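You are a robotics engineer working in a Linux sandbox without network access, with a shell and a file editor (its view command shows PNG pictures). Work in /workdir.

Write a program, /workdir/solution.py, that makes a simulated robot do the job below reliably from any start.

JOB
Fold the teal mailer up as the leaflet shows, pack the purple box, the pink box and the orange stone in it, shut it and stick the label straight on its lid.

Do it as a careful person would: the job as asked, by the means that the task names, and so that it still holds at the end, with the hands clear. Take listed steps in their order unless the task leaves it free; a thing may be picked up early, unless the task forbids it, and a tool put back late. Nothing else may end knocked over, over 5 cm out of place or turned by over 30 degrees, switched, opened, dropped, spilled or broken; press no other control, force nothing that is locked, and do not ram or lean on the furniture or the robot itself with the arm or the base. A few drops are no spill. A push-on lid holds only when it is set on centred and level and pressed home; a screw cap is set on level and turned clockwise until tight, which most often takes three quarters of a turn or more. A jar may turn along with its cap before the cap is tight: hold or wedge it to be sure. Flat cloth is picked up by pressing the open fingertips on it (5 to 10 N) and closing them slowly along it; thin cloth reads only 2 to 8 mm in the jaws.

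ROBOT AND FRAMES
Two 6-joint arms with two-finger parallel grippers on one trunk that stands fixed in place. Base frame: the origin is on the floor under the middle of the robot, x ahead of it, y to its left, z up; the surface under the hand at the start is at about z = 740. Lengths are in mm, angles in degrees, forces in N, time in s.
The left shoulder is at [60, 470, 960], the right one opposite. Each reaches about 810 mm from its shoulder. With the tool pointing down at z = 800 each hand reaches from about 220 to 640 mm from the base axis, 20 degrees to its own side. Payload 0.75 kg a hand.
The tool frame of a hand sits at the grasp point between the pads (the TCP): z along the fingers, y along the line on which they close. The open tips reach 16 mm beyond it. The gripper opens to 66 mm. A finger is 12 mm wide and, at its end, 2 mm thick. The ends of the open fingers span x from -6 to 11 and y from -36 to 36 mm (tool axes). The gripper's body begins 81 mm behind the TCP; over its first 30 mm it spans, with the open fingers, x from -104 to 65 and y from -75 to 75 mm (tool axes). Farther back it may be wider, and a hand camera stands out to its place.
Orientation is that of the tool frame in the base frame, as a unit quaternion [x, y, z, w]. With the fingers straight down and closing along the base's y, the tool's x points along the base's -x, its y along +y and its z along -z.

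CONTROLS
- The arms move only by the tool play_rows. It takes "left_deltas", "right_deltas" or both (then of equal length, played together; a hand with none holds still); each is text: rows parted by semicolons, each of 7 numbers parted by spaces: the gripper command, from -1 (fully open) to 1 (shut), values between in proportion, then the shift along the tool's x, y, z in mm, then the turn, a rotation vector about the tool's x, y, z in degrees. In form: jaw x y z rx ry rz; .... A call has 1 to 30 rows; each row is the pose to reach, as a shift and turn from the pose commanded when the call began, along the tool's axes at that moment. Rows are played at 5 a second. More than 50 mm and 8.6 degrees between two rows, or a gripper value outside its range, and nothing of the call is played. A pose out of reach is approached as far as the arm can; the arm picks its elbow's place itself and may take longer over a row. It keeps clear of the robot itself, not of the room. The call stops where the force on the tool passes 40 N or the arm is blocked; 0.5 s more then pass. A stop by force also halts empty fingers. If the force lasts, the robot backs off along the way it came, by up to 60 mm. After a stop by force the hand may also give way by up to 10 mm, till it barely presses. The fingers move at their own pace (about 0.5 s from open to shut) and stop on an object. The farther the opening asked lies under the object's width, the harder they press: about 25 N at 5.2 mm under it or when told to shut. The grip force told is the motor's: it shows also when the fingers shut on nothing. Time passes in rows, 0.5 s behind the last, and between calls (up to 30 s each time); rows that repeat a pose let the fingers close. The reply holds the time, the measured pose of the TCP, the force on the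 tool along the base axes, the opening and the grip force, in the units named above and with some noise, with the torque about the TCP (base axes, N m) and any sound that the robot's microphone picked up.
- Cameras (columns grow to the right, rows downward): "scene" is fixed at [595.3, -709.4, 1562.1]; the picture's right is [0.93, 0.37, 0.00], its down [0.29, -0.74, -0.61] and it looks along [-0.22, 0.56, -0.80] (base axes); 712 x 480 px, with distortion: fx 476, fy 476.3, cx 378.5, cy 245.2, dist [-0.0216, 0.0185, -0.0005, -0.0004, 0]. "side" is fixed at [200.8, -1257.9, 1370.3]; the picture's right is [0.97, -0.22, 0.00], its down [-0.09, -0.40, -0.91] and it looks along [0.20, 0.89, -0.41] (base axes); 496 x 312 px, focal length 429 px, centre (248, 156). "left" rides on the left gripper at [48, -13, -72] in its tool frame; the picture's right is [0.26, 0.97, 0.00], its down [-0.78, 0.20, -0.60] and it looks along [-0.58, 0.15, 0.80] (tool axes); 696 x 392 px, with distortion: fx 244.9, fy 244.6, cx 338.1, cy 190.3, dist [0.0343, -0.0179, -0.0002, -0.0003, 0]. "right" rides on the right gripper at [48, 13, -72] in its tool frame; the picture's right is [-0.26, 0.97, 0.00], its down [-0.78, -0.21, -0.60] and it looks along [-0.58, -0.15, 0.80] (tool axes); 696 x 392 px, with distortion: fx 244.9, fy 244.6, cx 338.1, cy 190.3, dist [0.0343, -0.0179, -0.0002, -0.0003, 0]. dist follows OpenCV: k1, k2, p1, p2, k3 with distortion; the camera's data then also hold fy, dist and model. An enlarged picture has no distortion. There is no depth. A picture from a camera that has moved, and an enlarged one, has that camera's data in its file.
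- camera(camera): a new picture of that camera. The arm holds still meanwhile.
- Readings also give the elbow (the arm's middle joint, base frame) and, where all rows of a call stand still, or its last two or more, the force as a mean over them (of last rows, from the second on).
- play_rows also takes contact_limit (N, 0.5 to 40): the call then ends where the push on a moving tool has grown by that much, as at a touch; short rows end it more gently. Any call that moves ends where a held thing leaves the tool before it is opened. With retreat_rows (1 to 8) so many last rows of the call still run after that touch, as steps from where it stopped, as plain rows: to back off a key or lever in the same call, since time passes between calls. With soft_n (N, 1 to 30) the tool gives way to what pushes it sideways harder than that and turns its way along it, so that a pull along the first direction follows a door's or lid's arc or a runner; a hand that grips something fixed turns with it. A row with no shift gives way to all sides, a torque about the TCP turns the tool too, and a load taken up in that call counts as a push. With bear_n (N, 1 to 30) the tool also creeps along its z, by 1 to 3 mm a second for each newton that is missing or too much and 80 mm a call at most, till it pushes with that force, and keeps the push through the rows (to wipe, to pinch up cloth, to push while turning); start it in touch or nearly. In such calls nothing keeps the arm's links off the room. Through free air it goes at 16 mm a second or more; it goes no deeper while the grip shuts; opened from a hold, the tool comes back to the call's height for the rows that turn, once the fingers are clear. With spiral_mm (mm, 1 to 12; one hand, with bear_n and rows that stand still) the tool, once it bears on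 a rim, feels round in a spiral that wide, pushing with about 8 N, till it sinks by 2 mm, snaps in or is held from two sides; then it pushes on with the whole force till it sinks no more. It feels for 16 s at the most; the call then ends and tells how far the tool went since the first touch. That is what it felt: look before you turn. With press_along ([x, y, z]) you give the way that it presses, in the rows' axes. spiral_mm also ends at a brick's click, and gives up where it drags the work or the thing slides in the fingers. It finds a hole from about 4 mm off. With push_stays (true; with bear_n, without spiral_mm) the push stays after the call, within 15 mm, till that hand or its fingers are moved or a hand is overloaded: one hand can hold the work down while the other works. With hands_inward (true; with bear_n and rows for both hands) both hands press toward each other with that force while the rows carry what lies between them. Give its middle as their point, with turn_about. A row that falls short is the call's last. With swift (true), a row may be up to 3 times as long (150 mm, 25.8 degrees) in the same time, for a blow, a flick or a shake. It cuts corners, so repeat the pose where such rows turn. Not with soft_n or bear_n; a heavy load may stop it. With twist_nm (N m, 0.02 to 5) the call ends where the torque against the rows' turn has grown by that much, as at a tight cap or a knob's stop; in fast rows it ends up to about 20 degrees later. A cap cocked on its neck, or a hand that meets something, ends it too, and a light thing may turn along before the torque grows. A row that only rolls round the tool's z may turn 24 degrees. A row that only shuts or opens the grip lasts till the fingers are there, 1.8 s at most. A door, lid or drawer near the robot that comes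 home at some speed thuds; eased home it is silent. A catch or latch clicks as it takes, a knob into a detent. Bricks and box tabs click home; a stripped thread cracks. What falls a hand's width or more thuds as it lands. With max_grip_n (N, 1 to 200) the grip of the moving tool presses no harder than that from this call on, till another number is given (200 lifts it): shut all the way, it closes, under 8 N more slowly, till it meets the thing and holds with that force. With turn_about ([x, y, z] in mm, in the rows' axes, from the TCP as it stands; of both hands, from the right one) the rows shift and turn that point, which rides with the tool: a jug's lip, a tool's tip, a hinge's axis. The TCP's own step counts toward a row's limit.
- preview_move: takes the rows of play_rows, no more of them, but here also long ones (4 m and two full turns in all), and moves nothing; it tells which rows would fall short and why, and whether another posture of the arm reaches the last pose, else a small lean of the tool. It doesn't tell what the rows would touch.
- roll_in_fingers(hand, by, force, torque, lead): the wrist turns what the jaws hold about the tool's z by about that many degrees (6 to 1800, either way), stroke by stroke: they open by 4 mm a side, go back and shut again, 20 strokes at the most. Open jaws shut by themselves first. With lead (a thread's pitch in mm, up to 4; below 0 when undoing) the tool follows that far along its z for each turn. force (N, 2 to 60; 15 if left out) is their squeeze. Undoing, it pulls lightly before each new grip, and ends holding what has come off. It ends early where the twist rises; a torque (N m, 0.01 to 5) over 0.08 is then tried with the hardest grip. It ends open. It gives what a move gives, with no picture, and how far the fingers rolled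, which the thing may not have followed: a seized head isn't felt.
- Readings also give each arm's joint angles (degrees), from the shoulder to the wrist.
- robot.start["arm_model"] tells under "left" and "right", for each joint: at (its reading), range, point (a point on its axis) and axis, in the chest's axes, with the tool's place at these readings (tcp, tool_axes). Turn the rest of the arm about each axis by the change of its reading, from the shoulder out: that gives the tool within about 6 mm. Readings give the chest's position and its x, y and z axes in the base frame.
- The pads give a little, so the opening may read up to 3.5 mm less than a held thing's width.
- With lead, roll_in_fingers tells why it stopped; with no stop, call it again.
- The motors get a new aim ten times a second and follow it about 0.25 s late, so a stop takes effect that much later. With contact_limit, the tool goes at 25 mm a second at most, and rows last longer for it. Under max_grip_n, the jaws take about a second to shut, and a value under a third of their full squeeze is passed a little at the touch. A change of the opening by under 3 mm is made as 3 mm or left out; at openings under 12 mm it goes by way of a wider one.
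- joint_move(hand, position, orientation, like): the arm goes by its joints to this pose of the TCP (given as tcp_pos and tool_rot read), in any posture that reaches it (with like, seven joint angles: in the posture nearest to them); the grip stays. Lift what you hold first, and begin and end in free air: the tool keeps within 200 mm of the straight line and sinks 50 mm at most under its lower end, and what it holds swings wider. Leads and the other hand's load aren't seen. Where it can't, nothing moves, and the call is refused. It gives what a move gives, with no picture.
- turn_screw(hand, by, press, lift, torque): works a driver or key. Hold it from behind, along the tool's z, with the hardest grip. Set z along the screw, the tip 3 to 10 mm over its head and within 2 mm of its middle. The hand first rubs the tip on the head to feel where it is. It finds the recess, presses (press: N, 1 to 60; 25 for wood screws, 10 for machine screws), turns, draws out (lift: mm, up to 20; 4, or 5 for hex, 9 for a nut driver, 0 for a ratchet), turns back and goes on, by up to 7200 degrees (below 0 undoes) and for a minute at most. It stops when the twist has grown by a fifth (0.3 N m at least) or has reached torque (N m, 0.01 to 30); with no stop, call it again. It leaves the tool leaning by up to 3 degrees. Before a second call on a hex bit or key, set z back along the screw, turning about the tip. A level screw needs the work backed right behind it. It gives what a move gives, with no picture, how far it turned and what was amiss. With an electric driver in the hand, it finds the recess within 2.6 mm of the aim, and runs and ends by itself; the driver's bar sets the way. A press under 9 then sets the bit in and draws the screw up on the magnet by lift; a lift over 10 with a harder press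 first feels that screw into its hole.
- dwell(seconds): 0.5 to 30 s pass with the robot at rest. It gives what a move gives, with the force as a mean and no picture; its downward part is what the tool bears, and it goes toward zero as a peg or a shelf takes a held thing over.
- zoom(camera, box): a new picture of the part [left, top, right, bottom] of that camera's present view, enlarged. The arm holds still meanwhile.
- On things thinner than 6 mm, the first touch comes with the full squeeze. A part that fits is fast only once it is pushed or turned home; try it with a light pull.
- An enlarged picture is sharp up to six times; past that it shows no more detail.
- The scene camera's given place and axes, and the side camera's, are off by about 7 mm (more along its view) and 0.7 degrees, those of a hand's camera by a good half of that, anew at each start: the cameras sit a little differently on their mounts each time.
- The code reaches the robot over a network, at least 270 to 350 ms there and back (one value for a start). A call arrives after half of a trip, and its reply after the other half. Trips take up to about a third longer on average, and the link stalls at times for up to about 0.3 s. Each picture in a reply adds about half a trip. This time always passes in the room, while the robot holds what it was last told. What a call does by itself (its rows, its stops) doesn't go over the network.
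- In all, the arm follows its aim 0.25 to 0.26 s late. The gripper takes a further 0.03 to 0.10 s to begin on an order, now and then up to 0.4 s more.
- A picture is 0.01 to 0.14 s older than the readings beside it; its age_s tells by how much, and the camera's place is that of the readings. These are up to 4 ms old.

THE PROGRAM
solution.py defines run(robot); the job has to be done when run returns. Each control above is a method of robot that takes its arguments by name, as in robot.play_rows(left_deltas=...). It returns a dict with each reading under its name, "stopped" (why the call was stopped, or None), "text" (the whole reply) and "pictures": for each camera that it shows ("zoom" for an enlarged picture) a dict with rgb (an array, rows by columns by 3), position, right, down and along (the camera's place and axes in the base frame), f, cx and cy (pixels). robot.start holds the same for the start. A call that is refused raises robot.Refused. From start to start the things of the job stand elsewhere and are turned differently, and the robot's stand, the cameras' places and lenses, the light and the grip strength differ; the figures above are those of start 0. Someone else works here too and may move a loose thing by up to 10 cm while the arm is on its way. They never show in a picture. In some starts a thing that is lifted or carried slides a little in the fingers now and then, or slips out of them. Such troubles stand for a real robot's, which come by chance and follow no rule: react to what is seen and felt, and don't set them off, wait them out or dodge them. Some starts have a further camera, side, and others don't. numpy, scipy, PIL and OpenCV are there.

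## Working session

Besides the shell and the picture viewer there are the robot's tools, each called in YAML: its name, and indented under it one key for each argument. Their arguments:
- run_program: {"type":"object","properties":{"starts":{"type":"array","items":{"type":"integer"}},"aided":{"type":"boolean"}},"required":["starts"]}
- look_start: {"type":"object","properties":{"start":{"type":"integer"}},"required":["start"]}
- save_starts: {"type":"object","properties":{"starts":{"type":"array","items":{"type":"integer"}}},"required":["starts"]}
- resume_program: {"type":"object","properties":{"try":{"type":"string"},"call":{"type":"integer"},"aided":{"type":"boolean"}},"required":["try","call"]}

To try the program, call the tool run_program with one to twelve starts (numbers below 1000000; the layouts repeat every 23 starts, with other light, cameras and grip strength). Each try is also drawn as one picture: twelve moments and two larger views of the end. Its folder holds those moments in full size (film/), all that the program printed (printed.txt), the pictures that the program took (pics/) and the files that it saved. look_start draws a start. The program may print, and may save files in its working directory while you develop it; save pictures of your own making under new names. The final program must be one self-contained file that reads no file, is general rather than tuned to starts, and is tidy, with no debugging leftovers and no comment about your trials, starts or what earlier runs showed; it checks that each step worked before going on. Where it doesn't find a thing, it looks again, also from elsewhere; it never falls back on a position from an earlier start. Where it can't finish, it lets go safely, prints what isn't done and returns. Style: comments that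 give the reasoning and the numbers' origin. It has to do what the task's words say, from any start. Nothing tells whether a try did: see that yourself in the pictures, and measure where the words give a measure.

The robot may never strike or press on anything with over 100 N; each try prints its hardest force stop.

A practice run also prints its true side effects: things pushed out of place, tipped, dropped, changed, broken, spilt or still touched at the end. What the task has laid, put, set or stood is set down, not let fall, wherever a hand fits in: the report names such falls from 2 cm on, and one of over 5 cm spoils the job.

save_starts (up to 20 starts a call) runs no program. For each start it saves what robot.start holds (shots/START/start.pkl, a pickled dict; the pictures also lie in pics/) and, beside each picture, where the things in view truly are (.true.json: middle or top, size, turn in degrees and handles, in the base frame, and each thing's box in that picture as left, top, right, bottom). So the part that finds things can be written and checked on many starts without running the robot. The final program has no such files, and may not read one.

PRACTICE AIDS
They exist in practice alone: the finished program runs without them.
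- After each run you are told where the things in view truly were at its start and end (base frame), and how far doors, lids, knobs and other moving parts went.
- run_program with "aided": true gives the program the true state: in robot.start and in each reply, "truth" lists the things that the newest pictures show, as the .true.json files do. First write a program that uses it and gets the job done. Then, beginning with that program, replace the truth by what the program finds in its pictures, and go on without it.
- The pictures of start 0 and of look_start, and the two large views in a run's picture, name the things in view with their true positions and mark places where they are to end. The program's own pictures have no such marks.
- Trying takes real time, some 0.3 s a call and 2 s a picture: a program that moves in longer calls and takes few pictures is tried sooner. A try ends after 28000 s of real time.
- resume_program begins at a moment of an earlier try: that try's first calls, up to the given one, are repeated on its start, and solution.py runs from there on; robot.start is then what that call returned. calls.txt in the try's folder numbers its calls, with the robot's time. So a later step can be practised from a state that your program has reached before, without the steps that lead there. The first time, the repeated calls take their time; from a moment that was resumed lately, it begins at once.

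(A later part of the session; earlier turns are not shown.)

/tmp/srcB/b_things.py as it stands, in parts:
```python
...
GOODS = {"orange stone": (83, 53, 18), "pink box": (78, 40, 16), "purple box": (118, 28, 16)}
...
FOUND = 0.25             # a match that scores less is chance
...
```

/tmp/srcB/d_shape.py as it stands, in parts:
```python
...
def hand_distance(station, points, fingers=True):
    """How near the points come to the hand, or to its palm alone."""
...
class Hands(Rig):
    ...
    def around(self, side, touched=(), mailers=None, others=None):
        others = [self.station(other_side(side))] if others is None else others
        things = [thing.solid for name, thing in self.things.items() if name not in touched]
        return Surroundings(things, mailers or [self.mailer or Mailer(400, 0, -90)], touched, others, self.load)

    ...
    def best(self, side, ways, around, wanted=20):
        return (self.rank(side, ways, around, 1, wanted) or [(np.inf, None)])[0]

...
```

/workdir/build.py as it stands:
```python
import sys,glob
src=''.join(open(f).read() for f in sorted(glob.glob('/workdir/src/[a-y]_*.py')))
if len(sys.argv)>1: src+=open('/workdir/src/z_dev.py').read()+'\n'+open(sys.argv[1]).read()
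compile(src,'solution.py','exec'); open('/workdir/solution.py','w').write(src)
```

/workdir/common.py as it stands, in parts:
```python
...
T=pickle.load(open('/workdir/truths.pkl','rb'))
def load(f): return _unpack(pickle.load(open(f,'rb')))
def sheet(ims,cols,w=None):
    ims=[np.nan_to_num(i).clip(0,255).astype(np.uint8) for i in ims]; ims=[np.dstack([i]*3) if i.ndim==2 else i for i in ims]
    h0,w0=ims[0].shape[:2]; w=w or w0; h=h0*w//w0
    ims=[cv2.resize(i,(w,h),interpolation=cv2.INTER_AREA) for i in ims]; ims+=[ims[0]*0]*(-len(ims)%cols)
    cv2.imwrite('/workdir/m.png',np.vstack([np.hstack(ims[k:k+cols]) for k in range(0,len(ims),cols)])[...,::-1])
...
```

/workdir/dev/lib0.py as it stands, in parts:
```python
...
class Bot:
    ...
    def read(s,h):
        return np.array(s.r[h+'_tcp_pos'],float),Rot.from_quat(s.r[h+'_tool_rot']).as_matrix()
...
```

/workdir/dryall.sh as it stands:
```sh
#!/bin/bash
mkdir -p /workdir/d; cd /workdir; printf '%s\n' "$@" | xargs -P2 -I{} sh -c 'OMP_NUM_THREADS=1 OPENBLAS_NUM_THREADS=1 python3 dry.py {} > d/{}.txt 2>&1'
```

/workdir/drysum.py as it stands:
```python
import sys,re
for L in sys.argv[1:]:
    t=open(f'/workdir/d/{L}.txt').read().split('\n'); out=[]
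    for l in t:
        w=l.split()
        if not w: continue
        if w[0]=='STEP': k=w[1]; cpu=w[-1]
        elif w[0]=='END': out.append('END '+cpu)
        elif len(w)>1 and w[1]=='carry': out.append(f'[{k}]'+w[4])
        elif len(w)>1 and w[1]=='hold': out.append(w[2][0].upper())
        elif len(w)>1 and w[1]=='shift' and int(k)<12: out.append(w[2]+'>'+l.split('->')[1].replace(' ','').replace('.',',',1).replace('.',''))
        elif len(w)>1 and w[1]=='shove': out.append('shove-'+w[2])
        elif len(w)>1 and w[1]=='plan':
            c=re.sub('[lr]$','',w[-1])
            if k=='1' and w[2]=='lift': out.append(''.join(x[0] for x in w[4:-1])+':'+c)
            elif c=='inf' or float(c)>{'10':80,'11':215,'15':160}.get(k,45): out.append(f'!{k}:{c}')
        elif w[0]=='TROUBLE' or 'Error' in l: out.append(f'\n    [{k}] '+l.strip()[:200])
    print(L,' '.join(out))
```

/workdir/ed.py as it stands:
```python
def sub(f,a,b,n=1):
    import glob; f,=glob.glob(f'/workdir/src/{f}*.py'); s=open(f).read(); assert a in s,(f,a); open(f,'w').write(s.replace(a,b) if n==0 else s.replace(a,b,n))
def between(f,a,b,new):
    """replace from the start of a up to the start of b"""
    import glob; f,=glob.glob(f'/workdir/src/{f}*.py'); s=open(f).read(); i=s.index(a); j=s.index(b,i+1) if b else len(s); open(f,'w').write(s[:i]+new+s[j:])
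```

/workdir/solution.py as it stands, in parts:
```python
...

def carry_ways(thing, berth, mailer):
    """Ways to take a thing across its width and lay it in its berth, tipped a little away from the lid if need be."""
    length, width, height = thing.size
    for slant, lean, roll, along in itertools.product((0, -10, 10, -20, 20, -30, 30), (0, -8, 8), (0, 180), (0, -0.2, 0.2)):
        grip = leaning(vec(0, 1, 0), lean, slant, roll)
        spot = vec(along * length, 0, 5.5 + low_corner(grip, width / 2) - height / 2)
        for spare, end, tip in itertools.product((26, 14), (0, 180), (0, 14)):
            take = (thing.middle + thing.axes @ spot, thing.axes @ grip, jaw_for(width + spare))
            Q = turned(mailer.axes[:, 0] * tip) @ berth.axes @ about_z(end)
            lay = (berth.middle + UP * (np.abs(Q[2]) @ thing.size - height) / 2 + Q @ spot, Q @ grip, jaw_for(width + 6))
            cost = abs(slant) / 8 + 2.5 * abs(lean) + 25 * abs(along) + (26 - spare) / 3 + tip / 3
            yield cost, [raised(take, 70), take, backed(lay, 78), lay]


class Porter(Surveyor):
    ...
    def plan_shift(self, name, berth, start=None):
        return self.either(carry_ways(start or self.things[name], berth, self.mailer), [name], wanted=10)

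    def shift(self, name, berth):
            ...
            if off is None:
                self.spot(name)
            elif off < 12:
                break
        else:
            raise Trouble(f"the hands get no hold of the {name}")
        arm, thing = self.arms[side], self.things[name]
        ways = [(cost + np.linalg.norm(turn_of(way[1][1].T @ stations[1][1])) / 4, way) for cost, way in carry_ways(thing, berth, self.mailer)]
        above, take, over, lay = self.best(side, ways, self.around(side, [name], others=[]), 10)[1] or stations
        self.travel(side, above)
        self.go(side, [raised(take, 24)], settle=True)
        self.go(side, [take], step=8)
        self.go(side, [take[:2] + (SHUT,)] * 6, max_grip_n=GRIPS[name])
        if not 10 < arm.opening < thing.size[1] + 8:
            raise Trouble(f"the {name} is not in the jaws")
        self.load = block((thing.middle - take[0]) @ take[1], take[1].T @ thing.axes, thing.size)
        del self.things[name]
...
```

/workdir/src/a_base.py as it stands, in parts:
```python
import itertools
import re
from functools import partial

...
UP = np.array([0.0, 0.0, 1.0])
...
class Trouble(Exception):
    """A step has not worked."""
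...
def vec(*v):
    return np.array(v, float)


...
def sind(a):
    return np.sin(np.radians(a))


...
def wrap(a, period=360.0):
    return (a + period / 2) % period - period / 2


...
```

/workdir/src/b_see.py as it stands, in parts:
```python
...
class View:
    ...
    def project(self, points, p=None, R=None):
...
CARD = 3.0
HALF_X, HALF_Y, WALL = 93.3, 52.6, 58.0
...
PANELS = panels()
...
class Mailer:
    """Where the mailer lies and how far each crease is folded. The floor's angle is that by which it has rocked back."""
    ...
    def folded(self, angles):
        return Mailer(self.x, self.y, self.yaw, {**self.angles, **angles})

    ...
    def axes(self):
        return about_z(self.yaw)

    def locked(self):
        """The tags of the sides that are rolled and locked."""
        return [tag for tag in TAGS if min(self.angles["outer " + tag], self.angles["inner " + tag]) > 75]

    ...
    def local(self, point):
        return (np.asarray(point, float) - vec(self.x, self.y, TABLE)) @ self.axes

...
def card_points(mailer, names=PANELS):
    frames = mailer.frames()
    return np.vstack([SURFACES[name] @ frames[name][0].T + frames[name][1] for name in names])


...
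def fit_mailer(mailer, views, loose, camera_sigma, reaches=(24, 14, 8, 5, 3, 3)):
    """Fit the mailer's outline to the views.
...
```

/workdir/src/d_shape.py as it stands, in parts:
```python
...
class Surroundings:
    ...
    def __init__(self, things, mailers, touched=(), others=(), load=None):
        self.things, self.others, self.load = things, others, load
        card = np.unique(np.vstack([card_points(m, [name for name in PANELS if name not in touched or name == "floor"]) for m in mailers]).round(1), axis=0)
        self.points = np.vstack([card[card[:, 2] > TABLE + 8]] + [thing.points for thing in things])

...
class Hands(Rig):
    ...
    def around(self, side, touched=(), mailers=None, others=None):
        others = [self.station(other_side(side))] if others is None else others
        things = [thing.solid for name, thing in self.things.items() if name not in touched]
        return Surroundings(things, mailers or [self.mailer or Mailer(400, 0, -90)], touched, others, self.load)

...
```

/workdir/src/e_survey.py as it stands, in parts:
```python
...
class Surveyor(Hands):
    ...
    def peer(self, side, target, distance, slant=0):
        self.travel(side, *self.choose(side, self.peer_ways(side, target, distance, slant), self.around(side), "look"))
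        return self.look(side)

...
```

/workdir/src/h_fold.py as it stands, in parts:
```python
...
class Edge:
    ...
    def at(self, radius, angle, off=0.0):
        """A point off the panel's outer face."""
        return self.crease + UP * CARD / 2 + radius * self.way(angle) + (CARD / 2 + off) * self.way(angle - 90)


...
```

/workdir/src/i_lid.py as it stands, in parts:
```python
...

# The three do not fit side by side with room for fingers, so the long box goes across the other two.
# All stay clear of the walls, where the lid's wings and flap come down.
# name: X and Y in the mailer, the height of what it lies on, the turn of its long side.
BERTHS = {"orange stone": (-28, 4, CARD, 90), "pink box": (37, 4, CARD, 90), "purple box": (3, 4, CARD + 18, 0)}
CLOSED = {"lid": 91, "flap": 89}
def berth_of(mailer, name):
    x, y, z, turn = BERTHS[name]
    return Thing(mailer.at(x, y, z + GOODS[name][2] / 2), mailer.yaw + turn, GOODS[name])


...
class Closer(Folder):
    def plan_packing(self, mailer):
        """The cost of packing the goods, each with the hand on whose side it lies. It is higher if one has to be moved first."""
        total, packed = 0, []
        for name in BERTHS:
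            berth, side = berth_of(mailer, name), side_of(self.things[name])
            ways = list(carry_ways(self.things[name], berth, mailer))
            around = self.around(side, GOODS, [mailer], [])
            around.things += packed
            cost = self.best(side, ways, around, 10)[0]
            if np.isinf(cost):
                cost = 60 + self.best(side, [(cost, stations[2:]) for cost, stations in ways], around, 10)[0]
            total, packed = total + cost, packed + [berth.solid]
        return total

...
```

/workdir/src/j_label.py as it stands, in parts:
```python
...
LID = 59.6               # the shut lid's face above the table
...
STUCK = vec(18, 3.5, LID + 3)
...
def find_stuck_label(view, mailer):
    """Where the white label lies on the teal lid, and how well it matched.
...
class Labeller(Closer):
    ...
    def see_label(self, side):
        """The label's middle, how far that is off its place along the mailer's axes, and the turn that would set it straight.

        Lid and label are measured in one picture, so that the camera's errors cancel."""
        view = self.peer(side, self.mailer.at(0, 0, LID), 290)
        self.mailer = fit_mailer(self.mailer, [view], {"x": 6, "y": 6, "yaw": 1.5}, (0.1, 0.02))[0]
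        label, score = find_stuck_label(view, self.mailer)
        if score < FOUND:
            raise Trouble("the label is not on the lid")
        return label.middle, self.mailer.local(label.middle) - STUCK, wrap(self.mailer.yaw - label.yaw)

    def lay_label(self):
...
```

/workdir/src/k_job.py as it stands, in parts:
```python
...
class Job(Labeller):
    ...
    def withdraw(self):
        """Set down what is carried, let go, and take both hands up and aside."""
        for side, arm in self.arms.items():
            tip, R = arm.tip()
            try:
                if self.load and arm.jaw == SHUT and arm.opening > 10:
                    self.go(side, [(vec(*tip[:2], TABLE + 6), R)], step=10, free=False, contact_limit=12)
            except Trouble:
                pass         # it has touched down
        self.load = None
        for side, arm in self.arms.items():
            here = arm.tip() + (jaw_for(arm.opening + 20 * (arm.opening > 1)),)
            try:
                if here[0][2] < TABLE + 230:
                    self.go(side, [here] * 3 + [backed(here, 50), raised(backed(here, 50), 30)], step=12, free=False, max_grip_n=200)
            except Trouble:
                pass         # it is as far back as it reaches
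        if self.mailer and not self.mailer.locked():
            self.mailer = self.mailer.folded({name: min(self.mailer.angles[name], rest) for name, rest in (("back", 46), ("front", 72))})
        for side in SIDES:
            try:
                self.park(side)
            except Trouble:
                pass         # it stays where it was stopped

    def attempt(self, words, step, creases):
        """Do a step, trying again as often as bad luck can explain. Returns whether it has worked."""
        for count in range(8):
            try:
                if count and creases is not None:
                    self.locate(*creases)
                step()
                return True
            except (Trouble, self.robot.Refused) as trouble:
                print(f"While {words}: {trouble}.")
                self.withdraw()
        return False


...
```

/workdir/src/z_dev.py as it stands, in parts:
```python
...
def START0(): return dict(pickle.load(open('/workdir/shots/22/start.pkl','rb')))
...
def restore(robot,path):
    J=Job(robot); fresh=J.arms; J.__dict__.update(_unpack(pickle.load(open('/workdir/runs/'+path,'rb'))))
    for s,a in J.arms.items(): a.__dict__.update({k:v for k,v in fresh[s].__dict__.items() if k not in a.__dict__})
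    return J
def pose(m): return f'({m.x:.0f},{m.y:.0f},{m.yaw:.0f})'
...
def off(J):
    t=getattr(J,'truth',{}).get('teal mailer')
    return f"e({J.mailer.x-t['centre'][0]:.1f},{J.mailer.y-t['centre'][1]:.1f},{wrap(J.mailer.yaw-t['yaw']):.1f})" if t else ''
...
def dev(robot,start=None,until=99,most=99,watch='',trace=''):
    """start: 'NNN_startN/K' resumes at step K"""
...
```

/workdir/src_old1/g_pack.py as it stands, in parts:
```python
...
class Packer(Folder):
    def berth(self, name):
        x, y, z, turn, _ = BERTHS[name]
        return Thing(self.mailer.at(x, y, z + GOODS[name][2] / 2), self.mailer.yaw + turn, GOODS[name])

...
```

```bash
cd /workdir && cat > /tmp/e.py <<'EOF'
from ed import *
sub('i_','''# The three do not fit side by side with room for fingers, so the long box goes across the other two.
''','''# The three do not fit side by side with room for fingers, so the long box goes in first and the other two across it.
''')
sub('i_','''{"orange stone": (-28, 4, CARD, 90), "pink box": (37, 4, CARD, 90), "purple box": (3, 4, CARD + 18, 0)}''',
 '''{"purple box": (3, 4, CARD, 0), "pink box": (37, 5, CARD + 16, 90), "orange stone": (-28, 5, CARD + 16, 90)}''')
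sub('i_','around = self.around(side, GOODS, [mailer], [])','around = self.around(side, GOODS, [as_met(mailer, name)], [])')
sub('f_','(0, 180), (0, 14)):','(0, 180), (0, 17)):')
sub('f_','+ tip / 3','+ tip / 2')
sub('f_','''def carry_ways(''','''def as_met(mailer, name):
    """The mailer as the hand has to reckon with it. With the long box the hand fits between brim and lid only just, but both give."""
    return mailer.folded({"front": 83, "lid": -6}) if name == "purple box" and mailer.locked() else mailer


def carry_ways(''')
sub('f_','berth, self.mailer), [name], wanted=10)','berth, self.mailer), [name], as_met(self.mailer, name), 10)')
sub('f_','self.best(side, ways, self.around(side, [name], others=[]), 10)[1] or stations','self.best(side, ways, self.around(side, [name], [as_met(self.mailer, name)], []), 10)[1] or stations')
EOF
PYTHONPATH=. python3 /tmp/e.py; cat > t.py <<'EOF'
exec(open('/workdir/common.py').read())
class Rb: start=START0(); Refused=Exception
for s in (59,60,61,62,64,65,66):
    J=restore(Rb(),f'127_start{s}/ck_12.pkl'); out=[]
    for name in BERTHS:
        b=berth_of(J.mailer,name); c,side,st=J.plan_shift(name,b)
        if st:
            z=J.mailer.axes.T@st[3][1][:,2]; g=hand_distance(st[3],card_points(J.mailer,[n for n in PANELS if n!='floor']))
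            out.append(f'{name[:4]} {c:.0f}{side[0]} z{(z*57).round()[:2]} gap{g:.0f}')
        else: out.append(name[:4]+' none')
        J.things[name]=b
    print(s,pose(J.mailer),*out,sep=' | ')
EOF
python3 t.py; grep -h "STEP 1[12] " runs/127_start6[015]/log.txt
```

```text
59 | (379,2,-90) | purp 12l z[-0. 17.] gap1 | pink 8r z[-0. 19.] gap8 | oran 10r z[-0. 17.] gap13
60 | (379,1,-90) | purp 11l z[ 0. 17.] gap1 | pink 10r z[ 0. 28.] gap5 | oran 10r z[ 0. 17.] gap13
61 | (380,2,-90) | purp 13l z[10. 16.] gap0 | pink 8r z[ 0. 19.] gap8 | oran 8r z[ 0. 19.] gap9
62 | (380,33,-90) | purp 12l z[ 0. 17.] gap1 | pink 10r z[ 0. 28.] gap5 | oran 16r z[ 0. 34.] gap10
64 | (376,-3,-93) | purp 18l z[10. 16.] gap0 | pink 11r z[ 0. 28.] gap5 | oran 10r z[ 0. 17.] gap13
65 | (355,-0,-90) | purp 11l z[-0. 17.] gap1 | pink 8r z[ 0. 19.] gap8 | oran 8r z[ 0. 19.] gap9
66 | (378,0,-90) | purp 13l z[10. 16.] gap0 | pink 8r z[ 0. 19.] gap8 | oran 8r z[ 0. 19.] gap9
STEP 11 @386 placing the tray t=0 cpu=87
STEP 12 @400 packing the orange stone t=0 cpu=126
STEP 11 @340 placing the tray t=0 cpu=73
STEP 12 @353 packing the orange stone t=0 cpu=103
STEP 11 @305 placing the tray t=0 cpu=59
STEP 12 @318 packing the orange stone t=0 cpu=163
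```

```bash
cd /workdir && cat > /tmp/e.py <<'EOF'
from ed import *
sub('f_','''    """Ways to take a thing across its width and lay it in its berth, tipped a little away from the lid if need be."""
    length, width, height = thing.size
''','''    """Ways to take a thing across its width and lay it in its berth.

    In the tray it may be tipped away from the lid. It then rests on an edge of the long box, 14 mm before its middle."""
    length, width, height = thing.size
    tips = (0, 17) if (np.abs(mailer.local(berth.middle)[:2]) < (HALF_X, HALF_Y)).all() else (0,)
''')
sub('f_','(0, 180), (0, 17)):','(0, 180), tips):')
sub('f_','berth.middle + UP * (np.abs(Q[2]) @ thing.size - height) / 2 + Q @ spot','berth.middle + UP * 14 * sind(tip) + Q @ spot')
EOF
PYTHONPATH=. python3 /tmp/e.py; python3 t.py; cat > x.py <<'EOF'
def run(robot): dev(robot,'127_start61/12',until=20,most=3,watch='shift')
EOF
python3 build.py x.py
```

```text
59 | (379,2,-90) | purp 12l z[-0. 17.] gap1 | pink 8r z[-0. 19.] gap8 | oran 10r z[ 0. 10.] gap11
60 | (379,1,-90) | purp 11l z[ 0. 17.] gap1 | pink 10r z[ 0. 28.] gap5 | oran 11r z[ 0. 17.] gap11
61 | (380,2,-90) | purp 13l z[10. 16.] gap0 | pink 8r z[ 0. 19.] gap8 | oran 8r z[ 0. 19.] gap9
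62 | (380,33,-90) | purp 12l z[ 0. 17.] gap1 | pink 10r z[ 0. 28.] gap5 | oran 17r z[ 0. 28.] gap7
64 | (376,-3,-93) | purp 18l z[10. 16.] gap0 | pink 11r z[ 0. 28.] gap5 | oran 10r z[ 0. 10.] gap11
65 | (355,-0,-90) | purp 11l z[-0. 17.] gap1 | pink 8r z[ 0. 19.] gap8 | oran 8r z[ 0. 19.] gap9
66 | (378,0,-90) | purp 13l z[10. 16.] gap0 | pink 8r z[ 0. 19.] gap8 | oran 8r z[ 0. 19.] gap9
```

resume_program:
  try: "127_start61"
  call: 353
  aided: true

```text
start 61: the program ran to its end; ended at 1405 s after 166 calls; force stops 0; side effects: none; picture: runs/137_start61/film.png
truly, at the start (base frame, mm): teal mailer middle [362.0, 59.0, 741.0], turned -66.0 degrees; purple box middle [357.0, 342.0, 748.0], turned 98.0 degrees; teal mailer inside top [366.0, 61.0, 743.0], turned -66.0 degrees; pink box middle [302.0, -375.0, 748.0], turned -5.0 degrees; orange stone middle [325.0, -241.0, 749.0], turned -36.0 degrees; label middle [490.0, -303.0, 815.0], turned -64.0 degrees; label feeder middle [524.0, -287.0, 777.0], turned -64.0 degrees; teal mailer front wall middle [289.0, 26.0, 741.0], turned to -0.0 degrees (shut 90.0, open 0.0); teal mailer left outer wall middle [312.0, 171.0, 741.0], turned to -0.0 degrees (shut 90.0, open 0.0); teal mailer back wall middle [437.0, 93.0, 741.0], turned to -0.0 degrees (shut 90.0, open 0.0); teal mailer right inner wall middle [439.0, -111.0, 741.0], turned to 0.0 degrees (shut 90.0, open 0.0); teal mailer left front ear middle [243.0, 129.0, 741.0], turned to -0.0 degrees (shut 90.0, open 0.0); teal mailer left back ear middle [389.0, 195.0, 741.0], turned to 0.0 degrees (shut 90.0, open 0.0); teal mailer left wall top middle [299.0, 201.0, 741.0], turned to 0.0 degrees (shut 90.0, open 0.0);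 teal mailer right wall top middle [426.0, -82.0, 741.0], turned to 0.0 degrees (shut 90.0, open 0.0); teal mailer right front ear middle [336.0, -76.0, 741.0], turned to -0.0 degrees (shut 90.0, open 0.0)
truly, at the end (base frame, mm): teal mailer middle [378.0, -2.0, 741.0], turned -91.0 degrees; purple box middle [385.0, -5.0, 751.0], turned 89.0 degrees; teal mailer inside top [382.0, -2.0, 743.0], turned -91.0 degrees; pink box middle [385.0, -40.0, 767.0], turned 179.0 degrees; orange stone middle [387.0, 27.0, 768.0], turned 89.0 degrees; label middle [490.0, -303.0, 815.0], turned -64.0 degrees; label feeder middle [524.0, -287.0, 777.0], turned -64.0 degrees; teal mailer left wall top middle [380.0, 88.0, 800.0], turned to 88.6 degrees (shut 90.0, open 0.0); teal mailer right wall top middle [376.0, -92.0, 799.0], turned to 93.4 degrees (shut 90.0, open 0.0); teal mailer left front ear middle [350.0, 89.0, 769.0], turned to 89.5 degrees (shut 90.0, open 0.0); teal mailer left outer wall middle [380.0, 92.0, 771.0], turned to 89.5 degrees (shut 90.0, open 0.0); teal mailer right front ear middle [346.0, -91.0, 769.0], turned to 89.4 degrees (shut 90.0, open 0.0); teal mailer right outer wall middle [376.0, -95.0, 771.0], turned to 89.5 degrees (shut 90.0, open 0.0); teal mailer left inner wall middle [380.0, 84.0, 771.0], turned to 90.7 degrees (shut 90.0, open 0.0); teal mailer left lid wing middle [381.0, 80.0, 776.0], turned to 90.1 degrees (shut 90.0, open 0.0); teal mailer right inner wall middle [376.0, -88.0, 771.0], turned to 85.8 degrees (shut 90.0, open 0.0)
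truly, parts that move: teal mailer front wall turns from 90 (shut) to 0 (open) degrees: -0 at the start, -0 to 130.3 on the way, 89.2 at the end; teal mailer left outer wall turns from 90 (shut) to 0 (open) degrees: -0 at the start, -0 to 90.4 on the way, 89.5 at the end; teal mailer back wall turns from 90 (shut) to 0 (open) degrees: -0 at the start, -0.1 to 92.6 on the way, 91.2 at the end; teal mailer right inner wall turns from 90 (shut) to 0 (open) degrees: 0 at the start, 0 to 104.2 on the way, 85.8 at the end; teal mailer left front ear turns from 90 (shut) to 0 (open) degrees: -0 at the start, -0 to 172 on the way, 89.5 at the end; teal mailer left back ear turns from 90 (shut) to 0 (open) degrees: 0 at the start, 0 to 171.6 on the way, 89.7 at the end; teal mailer left wall top turns from 90 (shut) to 0 (open) degrees: 0 at the start, -1.1 to 98.6 on the way, 88.6 at the end; teal mailer right wall top turns from 90 (shut) to 0 (open) degrees: 0 at the start, 0 to 98.7 on the way, 93.4 at the end
```

```bash
cd /workdir && d=$(ls -d runs/* | tail -1); grep -v "^         " $d/log.txt | cut -c1-170 | grep -v "shift1[89]\|shift2[0-7]"; ls $d/s
```

```text
STEP 12 @353 packing the purple box t=992 cpu=1
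    356 rec purple box 1 (array([-1.3,  9.4,  0. ]), np.float64(1.0))
    356 shift purple box [643. 392.] -> [384.  -1.]
    358 rec purple box 1 (array([-1.2, 10.2,  0. ]), np.float64(1.0))
    368 shift28 l A [-402.1  264.7   75.7] B [-374.9  264.5   75.7] lag [ 1.8  0.7 -0.7] F [ 0.  1. -4.] o 27.2 7.6
    372 shift30 l A [ -0.8 -16.3  34. ] B [-0.8  9.8 41.8] lag [ 0.5 -0.5  0.8] F [-6. -3.  1.] o 27.2 8.2
    374 shift37 l A [ 1.1 15.3 15.1] B [  1.  -10.8   7.3] lag [-0.3 -0.8  1.1] F [ 1. -1.  2.] o 27.2 9.1
    376 shift38 l A [ -9.3 -33.1  83.3] B [-9.4 -0.4 93.4] lag [1.2 1.2 1.4] F [ 6.  3. -2.] o 34.2 0.1
    381 loc (378,3,-90) d2 e(3.3,5.4,0.6) 602:0.77 iR90/86
    384 rec purple box 2 (array([3. , 4.4, 0. ]), np.float64(1.0))
STEP 13 @384 packing the pink box t=0 cpu=5
    386 rec pink box 6 (array([10.5,  2. ,  0. ]), np.float64(1.0))
    386 shift pink box [ 312. -373.] -> [383. -34.]
    388 rec pink box 1 (array([10.4,  2.1,  0. ]), np.float64(0.0))
    397 shift28 r A [397.3 -65.2  76.9] B [358.4 -61.9  76.8] lag [ 1.1 -0.5 -0.4] F [ 1. -0. -4.] o 39.1 8.8
    402 shift30 r A [56.9 -2.7 50. ] B [17.8 -2.7 50. ] lag [0.4 0.8 0.3] F [ 5. -2. -0.] o 39.1 9.8
    404 shift37 r A [58.1  4.5 25.1] B [19.   4.7 25.1] lag [0.6 1.3 2. ] F [-1. -1.  6.] o 39.1 9.9
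    406 shift38 r A [ 61.6 -20.9  98.4] B [ 15.5 -21.1  98.2] lag [ 1.6  0.7 -1.2] F [-6.  3. -2.] o 46.1 0.1
    412 loc (378,3,-91) d0 e(3.3,5.3,0.5) 550:0.75 iR90/86
    415 rec pink box 3 (array([3.5, 5.8, 0. ]), np.float64(0.5))
STEP 14 @415 packing the orange stone t=0 cpu=8
    417 rec orange stone 1 (array([11.4,  2.7,  0. ]), np.float64(1.0))
    417 shift orange stone [ 443. -433.] -> [384.  31.]
    419 rec orange stone 1 (array([11.5,  3.3,  0. ]), np.float64(1.0))
    428 shift28 r A [461.3  69.5  75.2] B [409.1  68.8  75.1] lag [-0.1 -0.2 -2.1] F [ 1.  1. -4.] o 52.2 18.4
    433 shift30 r A [-52.6  -2.9  46.8] B [-0.4 -3.  47.2] lag [ 1.5  0.6 -2.7] F [ 8. -4. -0.] o 52.2 18.2
    435 shift37 r A [-54.    4.8  25.3] B [-1.8  4.8 25.3] lag [-0.9  1.8  2.9] F [ 1. -1.  7.] o 52.2 18.1
    437 shift38 r A [-55.4 -20.3  98.5] B [  3.8 -20.8  98.5] lag [ 2.3  1.1 -1. ] F [-6.  3. -2.] o 59.2 0.0
    442 loc (378,3,-90) d0 e(3.4,5.1,0.7) 513:0.77 iR90/86
    445 rec orange stone 3 (array([0.8, 5.6, 0. ]), np.float64(-1.0))
STEP 15 @445 placing the packed tray t=0 cpu=12
    445 plan finish the box 127
STEP 16 @445 folding the lid's right wing t=0 cpu=14
    445 plan fold the wing R 35r
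    461 loc (380,4,-90) d2 e(3.4,6.0,0.5) 652:0.80 655:0.80 wR88/89 iR90/86
STEP 17 @461 folding the lid's left wing t=0 cpu=16
    461 plan fold the wing L 28l
    476 loc (381,4,-90) d1 e(3.0,5.8,0.6) 653:0.78 655:0.78 wL90/90 iR90/86
STEP 18 @476 folding the flap t=0 cpu=18
    476 plan fold the flap 15l
    492 loc (382,4,-91) d1 e(3.8,5.6,0.5) 651:0.79 655:0.80 fl44/44 iR90/86
STEP 19 @492 shutting the lid t=0 cpu=20
    492 plan shut the lid 24r
  ! 500 stopped in row 3 (right hand): the held thing left the tool; the commanded pose is now the measured one None 
    515 loc (382,3,-91) d1 e(4.4,5.4,0.5) 668:0.87 li96/91 fl89/88 iR90/86
END 20 @515
0363_shift20.png
0365_shift21.png
0367_shift22.png
0369_shift28.png
0373_shift30.png
0375_shift37.png
0377_shift38.png
0392_shift20.png
0394_shift21.png
0396_shift22.png
0398_shift28.png
0403_shift30.png
0405_shift37.png
0407_shift38.png
0423_shift20.png
0425_shift21.png
0427_shift22.png
0429_shift28.png
0434_shift30.png
0436_shift37.png
0438_shift38.png
```

```bash
cd /workdir && d=runs/137_start61; ls $d/pics | tr '\n' ' ' | cut -c1-900; python3 - <<'EOF'
exec(open('/workdir/common.py').read())
d='/workdir/runs/137_start61'
ims=[cv2.imread(f'{d}/s/{n}.png')[...,::-1] for n in ('0375_shift37','0436_shift37')]
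for n in ('0384','0445'):
    v=load(f'{d}/v/{n}_rec.pkl')['view']; u=v.project(vec(380,0,770)[None])[0].astype(int); ims.append(v.rgb[max(0,u[1]-98):u[1]+98,max(0,u[0]-140):u[0]+140])
sheet(ims,2,520)
EOF
```

```text
405_right.json 405_right.png 408_left.json 408_left.png 410_left.json 410_left.png 414_scene.json 414_scene.png 415_zoom.json 415_zoom.png 417_zoom.json 417_zoom.png 419_zoom.json 419_zoom.png 421_zoom.json 421_zoom.png 425_zoom.json 425_zoom.png 427_zoom.json 427_zoom.png 429_zoom.json 429_zoom.png 431_left.json 431_left.png 433_right.json 433_right.png 436_right.json 436_right.png 438_right.json 438_right.png 441_right.json 441_right.png 445_zoom.json 445_zoom.png 447_zoom.json 447_zoom.png 449_zoom.json 449_zoom.png 451_zoom.json 451_zoom.png 456_zoom.json 456_zoom.png 458_zoom.json 458_zoom.png 460_zoom.json 460_zoom.png 462_left.json 462_left.png 465_right.json 465_right.png 469_right.json 469_right.png 471_right.json 471_right.png 473_right.json 473_right.png 477_zoom.json 477_zoom.png 479_zoom.json 479_zoom.png 481_zoom.json 481_zoom.png 483_zoom.json 483_zoom.png 488_zoom.json 48
```

View /workdir/m.png

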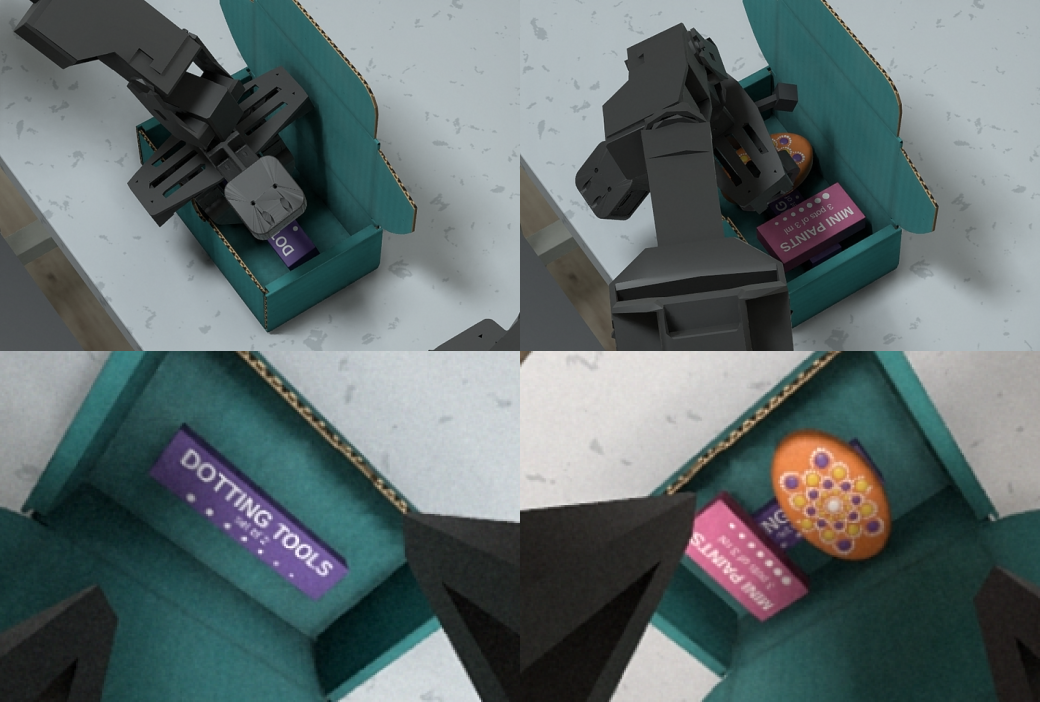

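```bash
cd /workdir && python3 - <<'EOF'
import pickle,glob,json
T=pickle.load(open('runs/137_start61/v/0515_loc.pkl','rb'))['truth']
for k in T:
    if k in ('inside','purple box','pink box','orange stone','label','lid','tuck flap'): print(T[k])
print(list(T))
f=sorted(glob.glob('shots/0/pics/*.true.json'))[0]; j=json.load(open(f)); print(type(j), list(j)[:8] if isinstance(j,dict) else [t for t in j if 'inside' in t['name'] or 'goal' in str(t)])
EOF
```

```text
{'name': 'purple box', 'centre': [385.0, -5.0, 751.0], 'size': [118.0, 28.0, 16.0], 'yaw': 89.0, 'tilt': 0, 'foot_top_z': [743.0, 759.0], 'n': 515}
{'name': 'teal mailer inside', 'top': [382.0, -2.0, 743.0], 'size': [142.0, 78.0], 'yaw': -91.0, 'n': 515}
{'name': 'pink box', 'centre': [385.0, -40.0, 767.0], 'size': [78.0, 40.0, 16.0], 'yaw': 179.0, 'tilt': 0, 'foot_top_z': [759.0, 775.0], 'n': 515}
{'name': 'orange stone', 'centre': [387.0, 27.0, 768.0], 'size': [53.0, 83.0, 18.0], 'yaw': 89.0, 'tilt': 0, 'foot_top_z': [759.0, 777.0], 'n': 515}
{'name': 'label', 'centre': [490.0, -303.0, 815.0], 'size': [100.0, 92.0, 0.0], 'yaw': -64.0, 'tilt': 0, 'foot_top_z': [814.0, 816.0], 'n': 515}
{'name': 'teal mailer tuck flap', 'centre': [328.0, -1.0, 769.0], 'handles': [[329.0, -1.0, 752.0]], 'moves': 'turns', 'axis': [-0.02, -1.0, 0.0], 'pivot': [328.0, -1.0, 795.0], 'now': 88.3, 'shut_open': [90.0, 0.0], 'n': 513}
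{'name': 'teal mailer lid', 'centre': [378.0, -2.0, 797.0], 'moves': 'turns', 'axis': [-0.02, -1.0, 0.0], 'pivot': [429.0, -3.0, 799.0], 'now': 91.3, 'shut_open': [90.0, 0.0], 'n': 513}
['teal mailer', 'purple box', 'inside', 'pink box', 'orange stone', 'label', 'label feeder', 'front wall', 'left outer wall', 'back wall', 'left front ear', 'right inner wall', 'left back ear', 'left wall top', 'right wall top', 'right front ear', 'left inner wall', 'right outer wall', 'right back ear', 'left lid wing', 'tuck flap', 'lid', 'right lid wing', 'mailer leaflet', 'light switch rocker']
<class 'dict'> ['time_s', 'things']
```

```bash
cd /workdir && sed -n 60,164p src/b_things.py; cat src/c_cal.py
```

```text
    """Search with all patterns, then settle the place with the first."""
    score, place, yaw = match(evidence, patterns, area, range(0, period, 6), 4)
    return score, *match(evidence, patterns[:1], region(place, 7), yaw + np.arange(-8, 8.1, 0.5), 0.7)[1:]


def find_blank(views):
    """Search every place and turn for the flat blank. Returns it and how well it matched."""
    def evidence(points):
        return vote([view.seen(np.where(view.teal > 0.13, 1.0, -1.0 * (view.red > 75)), points + UP * (TABLE + CARD)) for view in views])

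    outlines = [outline for *_, outline in PANELS.values()]
    pattern = [(-1, o + 14 * np.sign(o - o.mean(0))) for o in outlines] + [(1, o) for o in outlines]
    score, place, yaw = match(evidence, [pattern], WHOLE_TABLE, range(0, 360, 4), 5)
    return Mailer(*place, yaw), score


def coloured(view, name):
    """From -1 to 1: whether each pixel has this thing's colour. Its white print is filled in."""
    hue = unit(HUES[name])
    along, across = view.hue @ hue, np.abs(view.hue @ (hue[1], -hue[0]))
    has = np.where(across < 0.36 * along + 0.02, np.clip(along / 0.12 - 2, -1, 1), -1).astype(np.float32)
    stroke = 2 * int(900 / (view.p[2] - TABLE)) + 1      # pixels that span 7 mm
    hidden = view.blind & (view.fingers | (view.bright < 60))
    return cv2.morphologyEx(has, cv2.MORPH_CLOSE, np.ones((stroke, stroke))) * ~hidden


def find_goods(views, name, area=WHOLE_TABLE, base=TABLE):
    """Where one of the goods lies, and how well it matched."""
    length, width, height = GOODS[name]
    shape, heights = (oval, (0.3, 0.7)) if "stone" in name else (oblong, (0, 1))
    images = [coloured(view, name) for view in views]

    def evidence(points):
        # A point is under the thing where both the thing's foot and its top there have its colour.
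        return vote([np.minimum(*(view.seen(image, points + UP * (base + height * h)) for h in heights)) for view, image in zip(views, images)])

    pattern = [(-1, shape(length / 2 + 6, width / 2 + 6)), (1, shape(length / 2, width / 2)), (0.3, shape(length / 2 - 6, width / 2 - 6))]
    score, place, yaw = match_finely(evidence, [pattern], area, 180)
    return Thing((*place, base + height / 2), yaw, GOODS[name]), score


def find_label(view, area):
    """Where the white label lies on its dark feeder, and how well it matched."""
    light = np.where(view.fingers, 0, np.clip(np.log((view.bright + 1) / 170) / 0.35, -1.5, 1.5))

    def evidence(points):
        return np.nan_to_num(view.seen(light, points + UP * FEED))

    # The feeder shows 10 mm wide on both sides of the label and 50 mm behind it. Each side has to stand out against it.
    sides = [[(-1, oblong(3.5, -8, 46) + (s * 55, 0)), (1, oblong(3.5, -8, 46) + (s * 45, 0))] for s in (1, -1)]
    back = [(-1, oblong(46, 50, 80)), (1, oblong(46, 12, 42))]
    whole = [(-1, oblong(58, -10, 54)), (1, oblong(*LABEL / 2)), (0.1, oblong(43, 39))]
    score, place, yaw = match_finely(evidence, [whole, back] + sides, area, 360)
    # Other edges between light and dark reach 0.4 where the label reaches 0.6 to 0.9.
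    return Thing((*place, FEED - 3), yaw, (*LABEL, 8)), score - 0.25


def find_leaflet(views):
    """The leaflet on its stand, and how well it matched: two rows of five teal drawings on a page that leans back."""
    drawings = [(u + du, w) for u in range(-162, 163, 81) for du in (-18, 0, 18) for w in (58, 72, 188, 202)]
    paper = [(u, w) for u in range(-200, 201, 20) for w in (12, 132)]
    page = np.array([(u, w * cosd(63), w * sind(63)) for u, w in drawings + paper])
    images = [np.clip(view.teal / 0.04 - 1, -1, 1) * ~view.blind for view in views]

    def search(area, cell, yaws):
        feet, best = level_grid(area, cell, TABLE).reshape(-1, 1, 3), (-np.inf, None, None)
        for yaw in yaws:
            votes = vote([view.seen(image, feet + page @ about_z(yaw).T) for view, image in zip(views, images)])
            score = (votes[:, :len(drawings)].mean(1) - votes[:, len(drawings):].mean(1)) / 2
            best = max(best, (score.max(), feet[score.argmax(), 0], yaw), key=lambda b: b[0])
        return best

    _, foot, yaw = search(((400, -600), (800, 400)), 16, (-100, -90, -80))
    score, foot, yaw = search(region(foot, 24), 4, yaw + np.arange(-6, 7, 2))
    leaflet = Thing(foot + about_z(yaw) @ vec(0, 88, 132), yaw, (426, 200, 265))
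    leaflet.solid = Solid([[foot + leaflet.axes @ vec(*corner, z) for corner in oblong(213, y, 188)] for y, z in ((-12, 0), (122, 268))])
    return leaflet, score


def find_table(views, mailer):
    """The corners of the table's top within reach: the light grey oblong, square to the robot, that the blank lies on."""
    points = level_grid(((100, -900), (650, 900)), 4, TABLE)
    grey = vote([view.seen(np.where((np.abs(view.hue).max(2) < 0.07) | (view.teal > 0.13), 1.0, -1.0) * ~view.blind, points) for view in views])
    # The blank may hang over the edge, so it does not count. Other things cover only a part of any line across the table.
    for _, _, _, outline in PANELS.values():
        grey[inside(outline, mailer.local(points.reshape(-1, 3))[:, :2]).reshape(grey.shape)] = np.nan
    middle = int((mailer.y + 900) / 4)
    rows = [np.percentile(row[np.isfinite(row)], 60) for row in grey[:80, max(0, middle - 100):middle + 60]]
    front = np.cumsum(np.subtract(rows, 0.6)).argmin()
    lines = np.percentile(np.nan_to_num(grey[front:], nan=1), 70, axis=0) - 0.8
    right, left = (mailer.y + s * 4 * np.cumsum(lines[middle::s]).argmax() for s in (-1, 1))
    return vec(points[front, 0, 0] + 2, right), vec(800, left)


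def grey_of(views, mailer):
    """How a camera shows the grey table beside the flat blank."""
    spots = np.array([mailer.at(s * x, y, 0) for s in (1, -1) for x, y in ((180, 75), (180, -75), (160, 120), (160, 170), (120, 230), (100, 260), (235, 0))])
    colours = np.vstack([view.seen(view.rgb, spots) for view in views])
    colours = colours[(np.nan_to_num(colours).min(1) > 120) & (colours.max(1) < 250)]
    return np.median(colours / colours.mean(1, keepdims=True), 0) if len(colours) > 3 else 1.0


def feeder_of(label):
    """The label overhangs the feeder's front."""
    return Thing((*(label.middle + label.axes @ vec(0, 41, 0))[:2], (TABLE + FEED) / 2), label.yaw, (120, 110, FEED - TABLE))


# ---------------------------------------------------------------- calibrating the arms

def finger_wire(opening):
    """Points on the outline of the last 25 mm of both fingers, as the hand camera sees them, and points just past them."""
    edges = (((12.4, 12.8, -9), (7.2, 2.2, 16), 7), ((7.2, 0, 16), (-2.5, 0, 16), 3), ((-2.5, 0, 16), (-11.1, 2.3, -9), 7))
    points, beyond = [], []
    for s in (-1, 1):
        for a, b, count in edges:
            a, b = (vec(v[0], s * (v[1] + opening / 2), v[2]) for v in (a, b))
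            for f in np.linspace(0.15, 0.85, count) if count > 3 else (0.35, 0.55, 0.75):
                points.append(a + (b - a) * f)
                beyond.append(points[-1] + 0.3 * s * unit(b - a))
    return np.array(points), np.array(beyond)


def camera_seat(arm, views):
    """How far the hand camera sits from its nominal place, from the open fingers' outline in its pictures."""
    view = views[0]
    image = np.mean([v.bright for v in views], 0)       # the fingers stay, the background averages out
    points, beyond = finger_wire(66)

    def pixels(shift):
        return view.project(points - shift, arm.lens, arm.lens_axes)

    along = view.project(beyond, arm.lens, arm.lens_axes) - pixels(0)
    out = np.c_[-along[:, 1], along[:, 0]] / np.linalg.norm(along, axis=1)[:, None]
    grid = np.stack(np.meshgrid(*[np.arange(-13.0, 14)] * 3), -1).reshape(-1, 1, 3)
    tone = np.log(image + 15)
    contrast = np.clip(sample(tone, pixels(grid) + 2 * out) - sample(tone, pixels(grid) - 2 * out), -0.5, 0.7)
    shift = grid[np.argmax(contrast.mean(1) - 2e-4 * (grid[:, 0] ** 2).sum(1)), 0]
    steps = np.arange(-4, 4.1, 0.25)
    for _ in range(3):
        line = sample(image, pixels(shift)[:, None] + out[:, None] * steps[None, :, None])
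        rise = np.maximum(line[:, 8:] - line[:, :-8], 0) ** 4 + 1e-6
        target = pixels(shift) + out * ((rise * steps[4:-4]).sum(1) / rise.sum(1))[:, None]
        shift = least_squares(lambda d: np.r_[((pixels(d) - target) * out).sum(1), 0.05 * d], shift, loss="soft_l1", f_scale=0.4).x
    return shift


class Sighting:
    """A hand camera's pose relative to the mailer, with the arm's readings at that moment."""

    def __init__(self, arm, mailer, pose, information):
        self.side, self.q, self.way, self.load = arm.side, arm.q.copy(), arm.way.copy(), arm.load_signs(arm.q)
        self.p, self.R = mailer.local(pose[0]), mailer.axes.T @ pose[1]
        into = np.kron(np.eye(2), mailer.axes)
        # What the error model leaves unexplained is about 0.7 mm and 0.15 degrees.
        covariance = np.linalg.inv(into.T @ information @ into + 1e-4 * np.eye(6)) + np.diag([0.5] * 3 + [0.02] * 3)
        self.whiten = np.linalg.cholesky(np.linalg.inv(covariance)).T


def calibrate(arms, mailer, sightings, seats):
    """Fit both arms' errors and the mailer's place to the sightings. Returns the mailer and each sighting's misfit."""
    sigma = {side: ERROR_SIGMA.copy() for side in SIDES}
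    prior = {side: np.zeros(30) for side in SIDES}
    for side, seat in seats.items():
        prior[side][SEAT][:3], sigma[side][SEAT][:3] = seat, 0.4

    def misses(side, error, place):
        placed = Mailer(*place)
        out = [(error - prior[side]) / sigma[side]]
        for s in sightings:
            if s.side == side:
                p, R = arms[side].camera_pose(s.q, error, s.way, s.load)
                out.append(s.whiten @ np.r_[placed.local(p) - s.p, np.degrees(cv2.Rodrigues(placed.axes.T @ R @ s.R.T)[0].ravel())])
        return np.concatenate(out)

    x = np.r_[arms["left"].error, arms["right"].error, mailer.x, mailer.y, mailer.yaw]
    for _ in range(4):
        normal, gradient, misfit = np.eye(63) * 1e-4, np.zeros(63), []
        for k, side in enumerate(SIDES):
            columns = np.r_[30 * k:30 * k + 30, 60:63]
            own = x[columns]
            miss = misses(side, own[:30], own[30:])
            J = np.column_stack([(misses(side, (own + d)[:30], (own + d)[30:]) - miss) / 0.01 for d in 0.01 * np.eye(33)])
            size = np.sqrt((miss[30:].reshape(-1, 6) ** 2).mean(1))
            weight = np.r_[np.ones(30), np.repeat(1 / np.maximum(size / 1.5, 1), 6)]
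            normal[np.ix_(columns, columns)] += (J.T * weight) @ J
            gradient[columns] += (J.T * weight) @ miss
            misfit += list(size)
        x = x - np.linalg.solve(normal, gradient)
    arms["left"].error, arms["right"].error = x[:30], x[30:60]
    return mailer.copy(x=x[60], y=x[61], yaw=x[62]), np.array(misfit)
```

```bash
cd /workdir && cat > /tmp/e.py <<'EOF'
from ed import *
sub('a_','''import itertools
import re
''','''"""Fold the teal mailer, pack the three goods in it, shut it and stick the label on its lid.

The arms are soft, and their readings are some degrees off. So the program first calibrates both arms on the flat
blank, and from then on works in true fingertip poses and looks with the hand cameras alone.

Card springs back by almost half of a bend. Each crease is therefore bent beforehand, while there is room, so far
that its panel stays where it is needed. Then one hand holds both walls upright while the other rolls a side.

Every step lists many ways of holding the hands and takes the one that the arms reach best, clear of all else; if none
is good, the mailer is first slid to a better place. Every step is checked in pictures or by the jaws' opening, and
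tried again from a fresh look if it has not worked.

Lengths are in mm, angles in degrees, forces in N.
"""
import itertools
import re
''')
sub('d_','mailers or [self.mailer or Mailer(400, 0, -90)]','mailers or ([self.mailer] if self.mailer else [])')
sub('d_','''        card = np.unique(np.vstack([card_points(m, [name for name in PANELS if name not in touched or name == "floor"]) for m in mailers]).round(1), axis=0)
''','''        names = [name for name in PANELS if name not in touched or name == "floor"]
        card = np.unique(np.vstack([np.empty((0, 3))] + [card_points(mailer, names) for mailer in mailers]).round(1), axis=0)
''')
sub('j_','''        view = self.peer(side, self.mailer.at(0, 0, LID), 290)
        self.mailer = fit_mailer(self.mailer, [view], {"x": 6, "y": 6, "yaw": 1.5}, (0.1, 0.02))[0]
        label, score = find_stuck_label(view, self.mailer)
        if score < FOUND:
            raise Trouble("the label is not on the lid")
        return label.middle, self.mailer.local(label.middle) - STUCK, wrap(self.mailer.yaw - label.yaw)
''','''        for distance, slant in ((290, 0), (330, 20), (380, 35)):
            view = self.peer(side, self.mailer.at(0, 0, LID), distance, slant)
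            self.mailer = fit_mailer(self.mailer, [view], {"x": 6, "y": 6, "yaw": 1.5}, (0.1, 0.02))[0]
            label, score = find_stuck_label(view, self.mailer)
            if score > FOUND:
                return label.middle, self.mailer.local(label.middle) - STUCK, wrap(self.mailer.yaw - label.yaw)
        raise Trouble("the label is not on the lid")
''')
sub('k_','''            except (Trouble, self.robot.Refused) as trouble:
''','''            except Exception as trouble:       # a refused call, or a fit that a bad picture upsets, is met in the same way
''')
sub('k_','except Trouble:','except (Trouble, self.robot.Refused):',0)
EOF
PYTHONPATH=. python3 /tmp/e.py; grep -n "except" src/k_job.py; echo 'def run(robot): dev(robot,most=8)' > x.py; python3 build.py x.py; UNTIL=2 ./dryall.sh 3 4 >/dev/null 2>&1; python3 drysum.py 3 4 | cut -c1-200
```

```text
47:            except (Trouble, self.robot.Refused):
55:            except (Trouble, self.robot.Refused):
62:            except (Trouble, self.robot.Refused):
73:            except Exception as trouble:       # a refused call, or a fit that a bad picture upsets, is met in the same way
3 END cpu=1
4 END cpu=1
```

```bash
cd /workdir && python3 build.py x.py && tail -2 solution.py
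```

```text
def run(robot): dev(robot,most=8)
```

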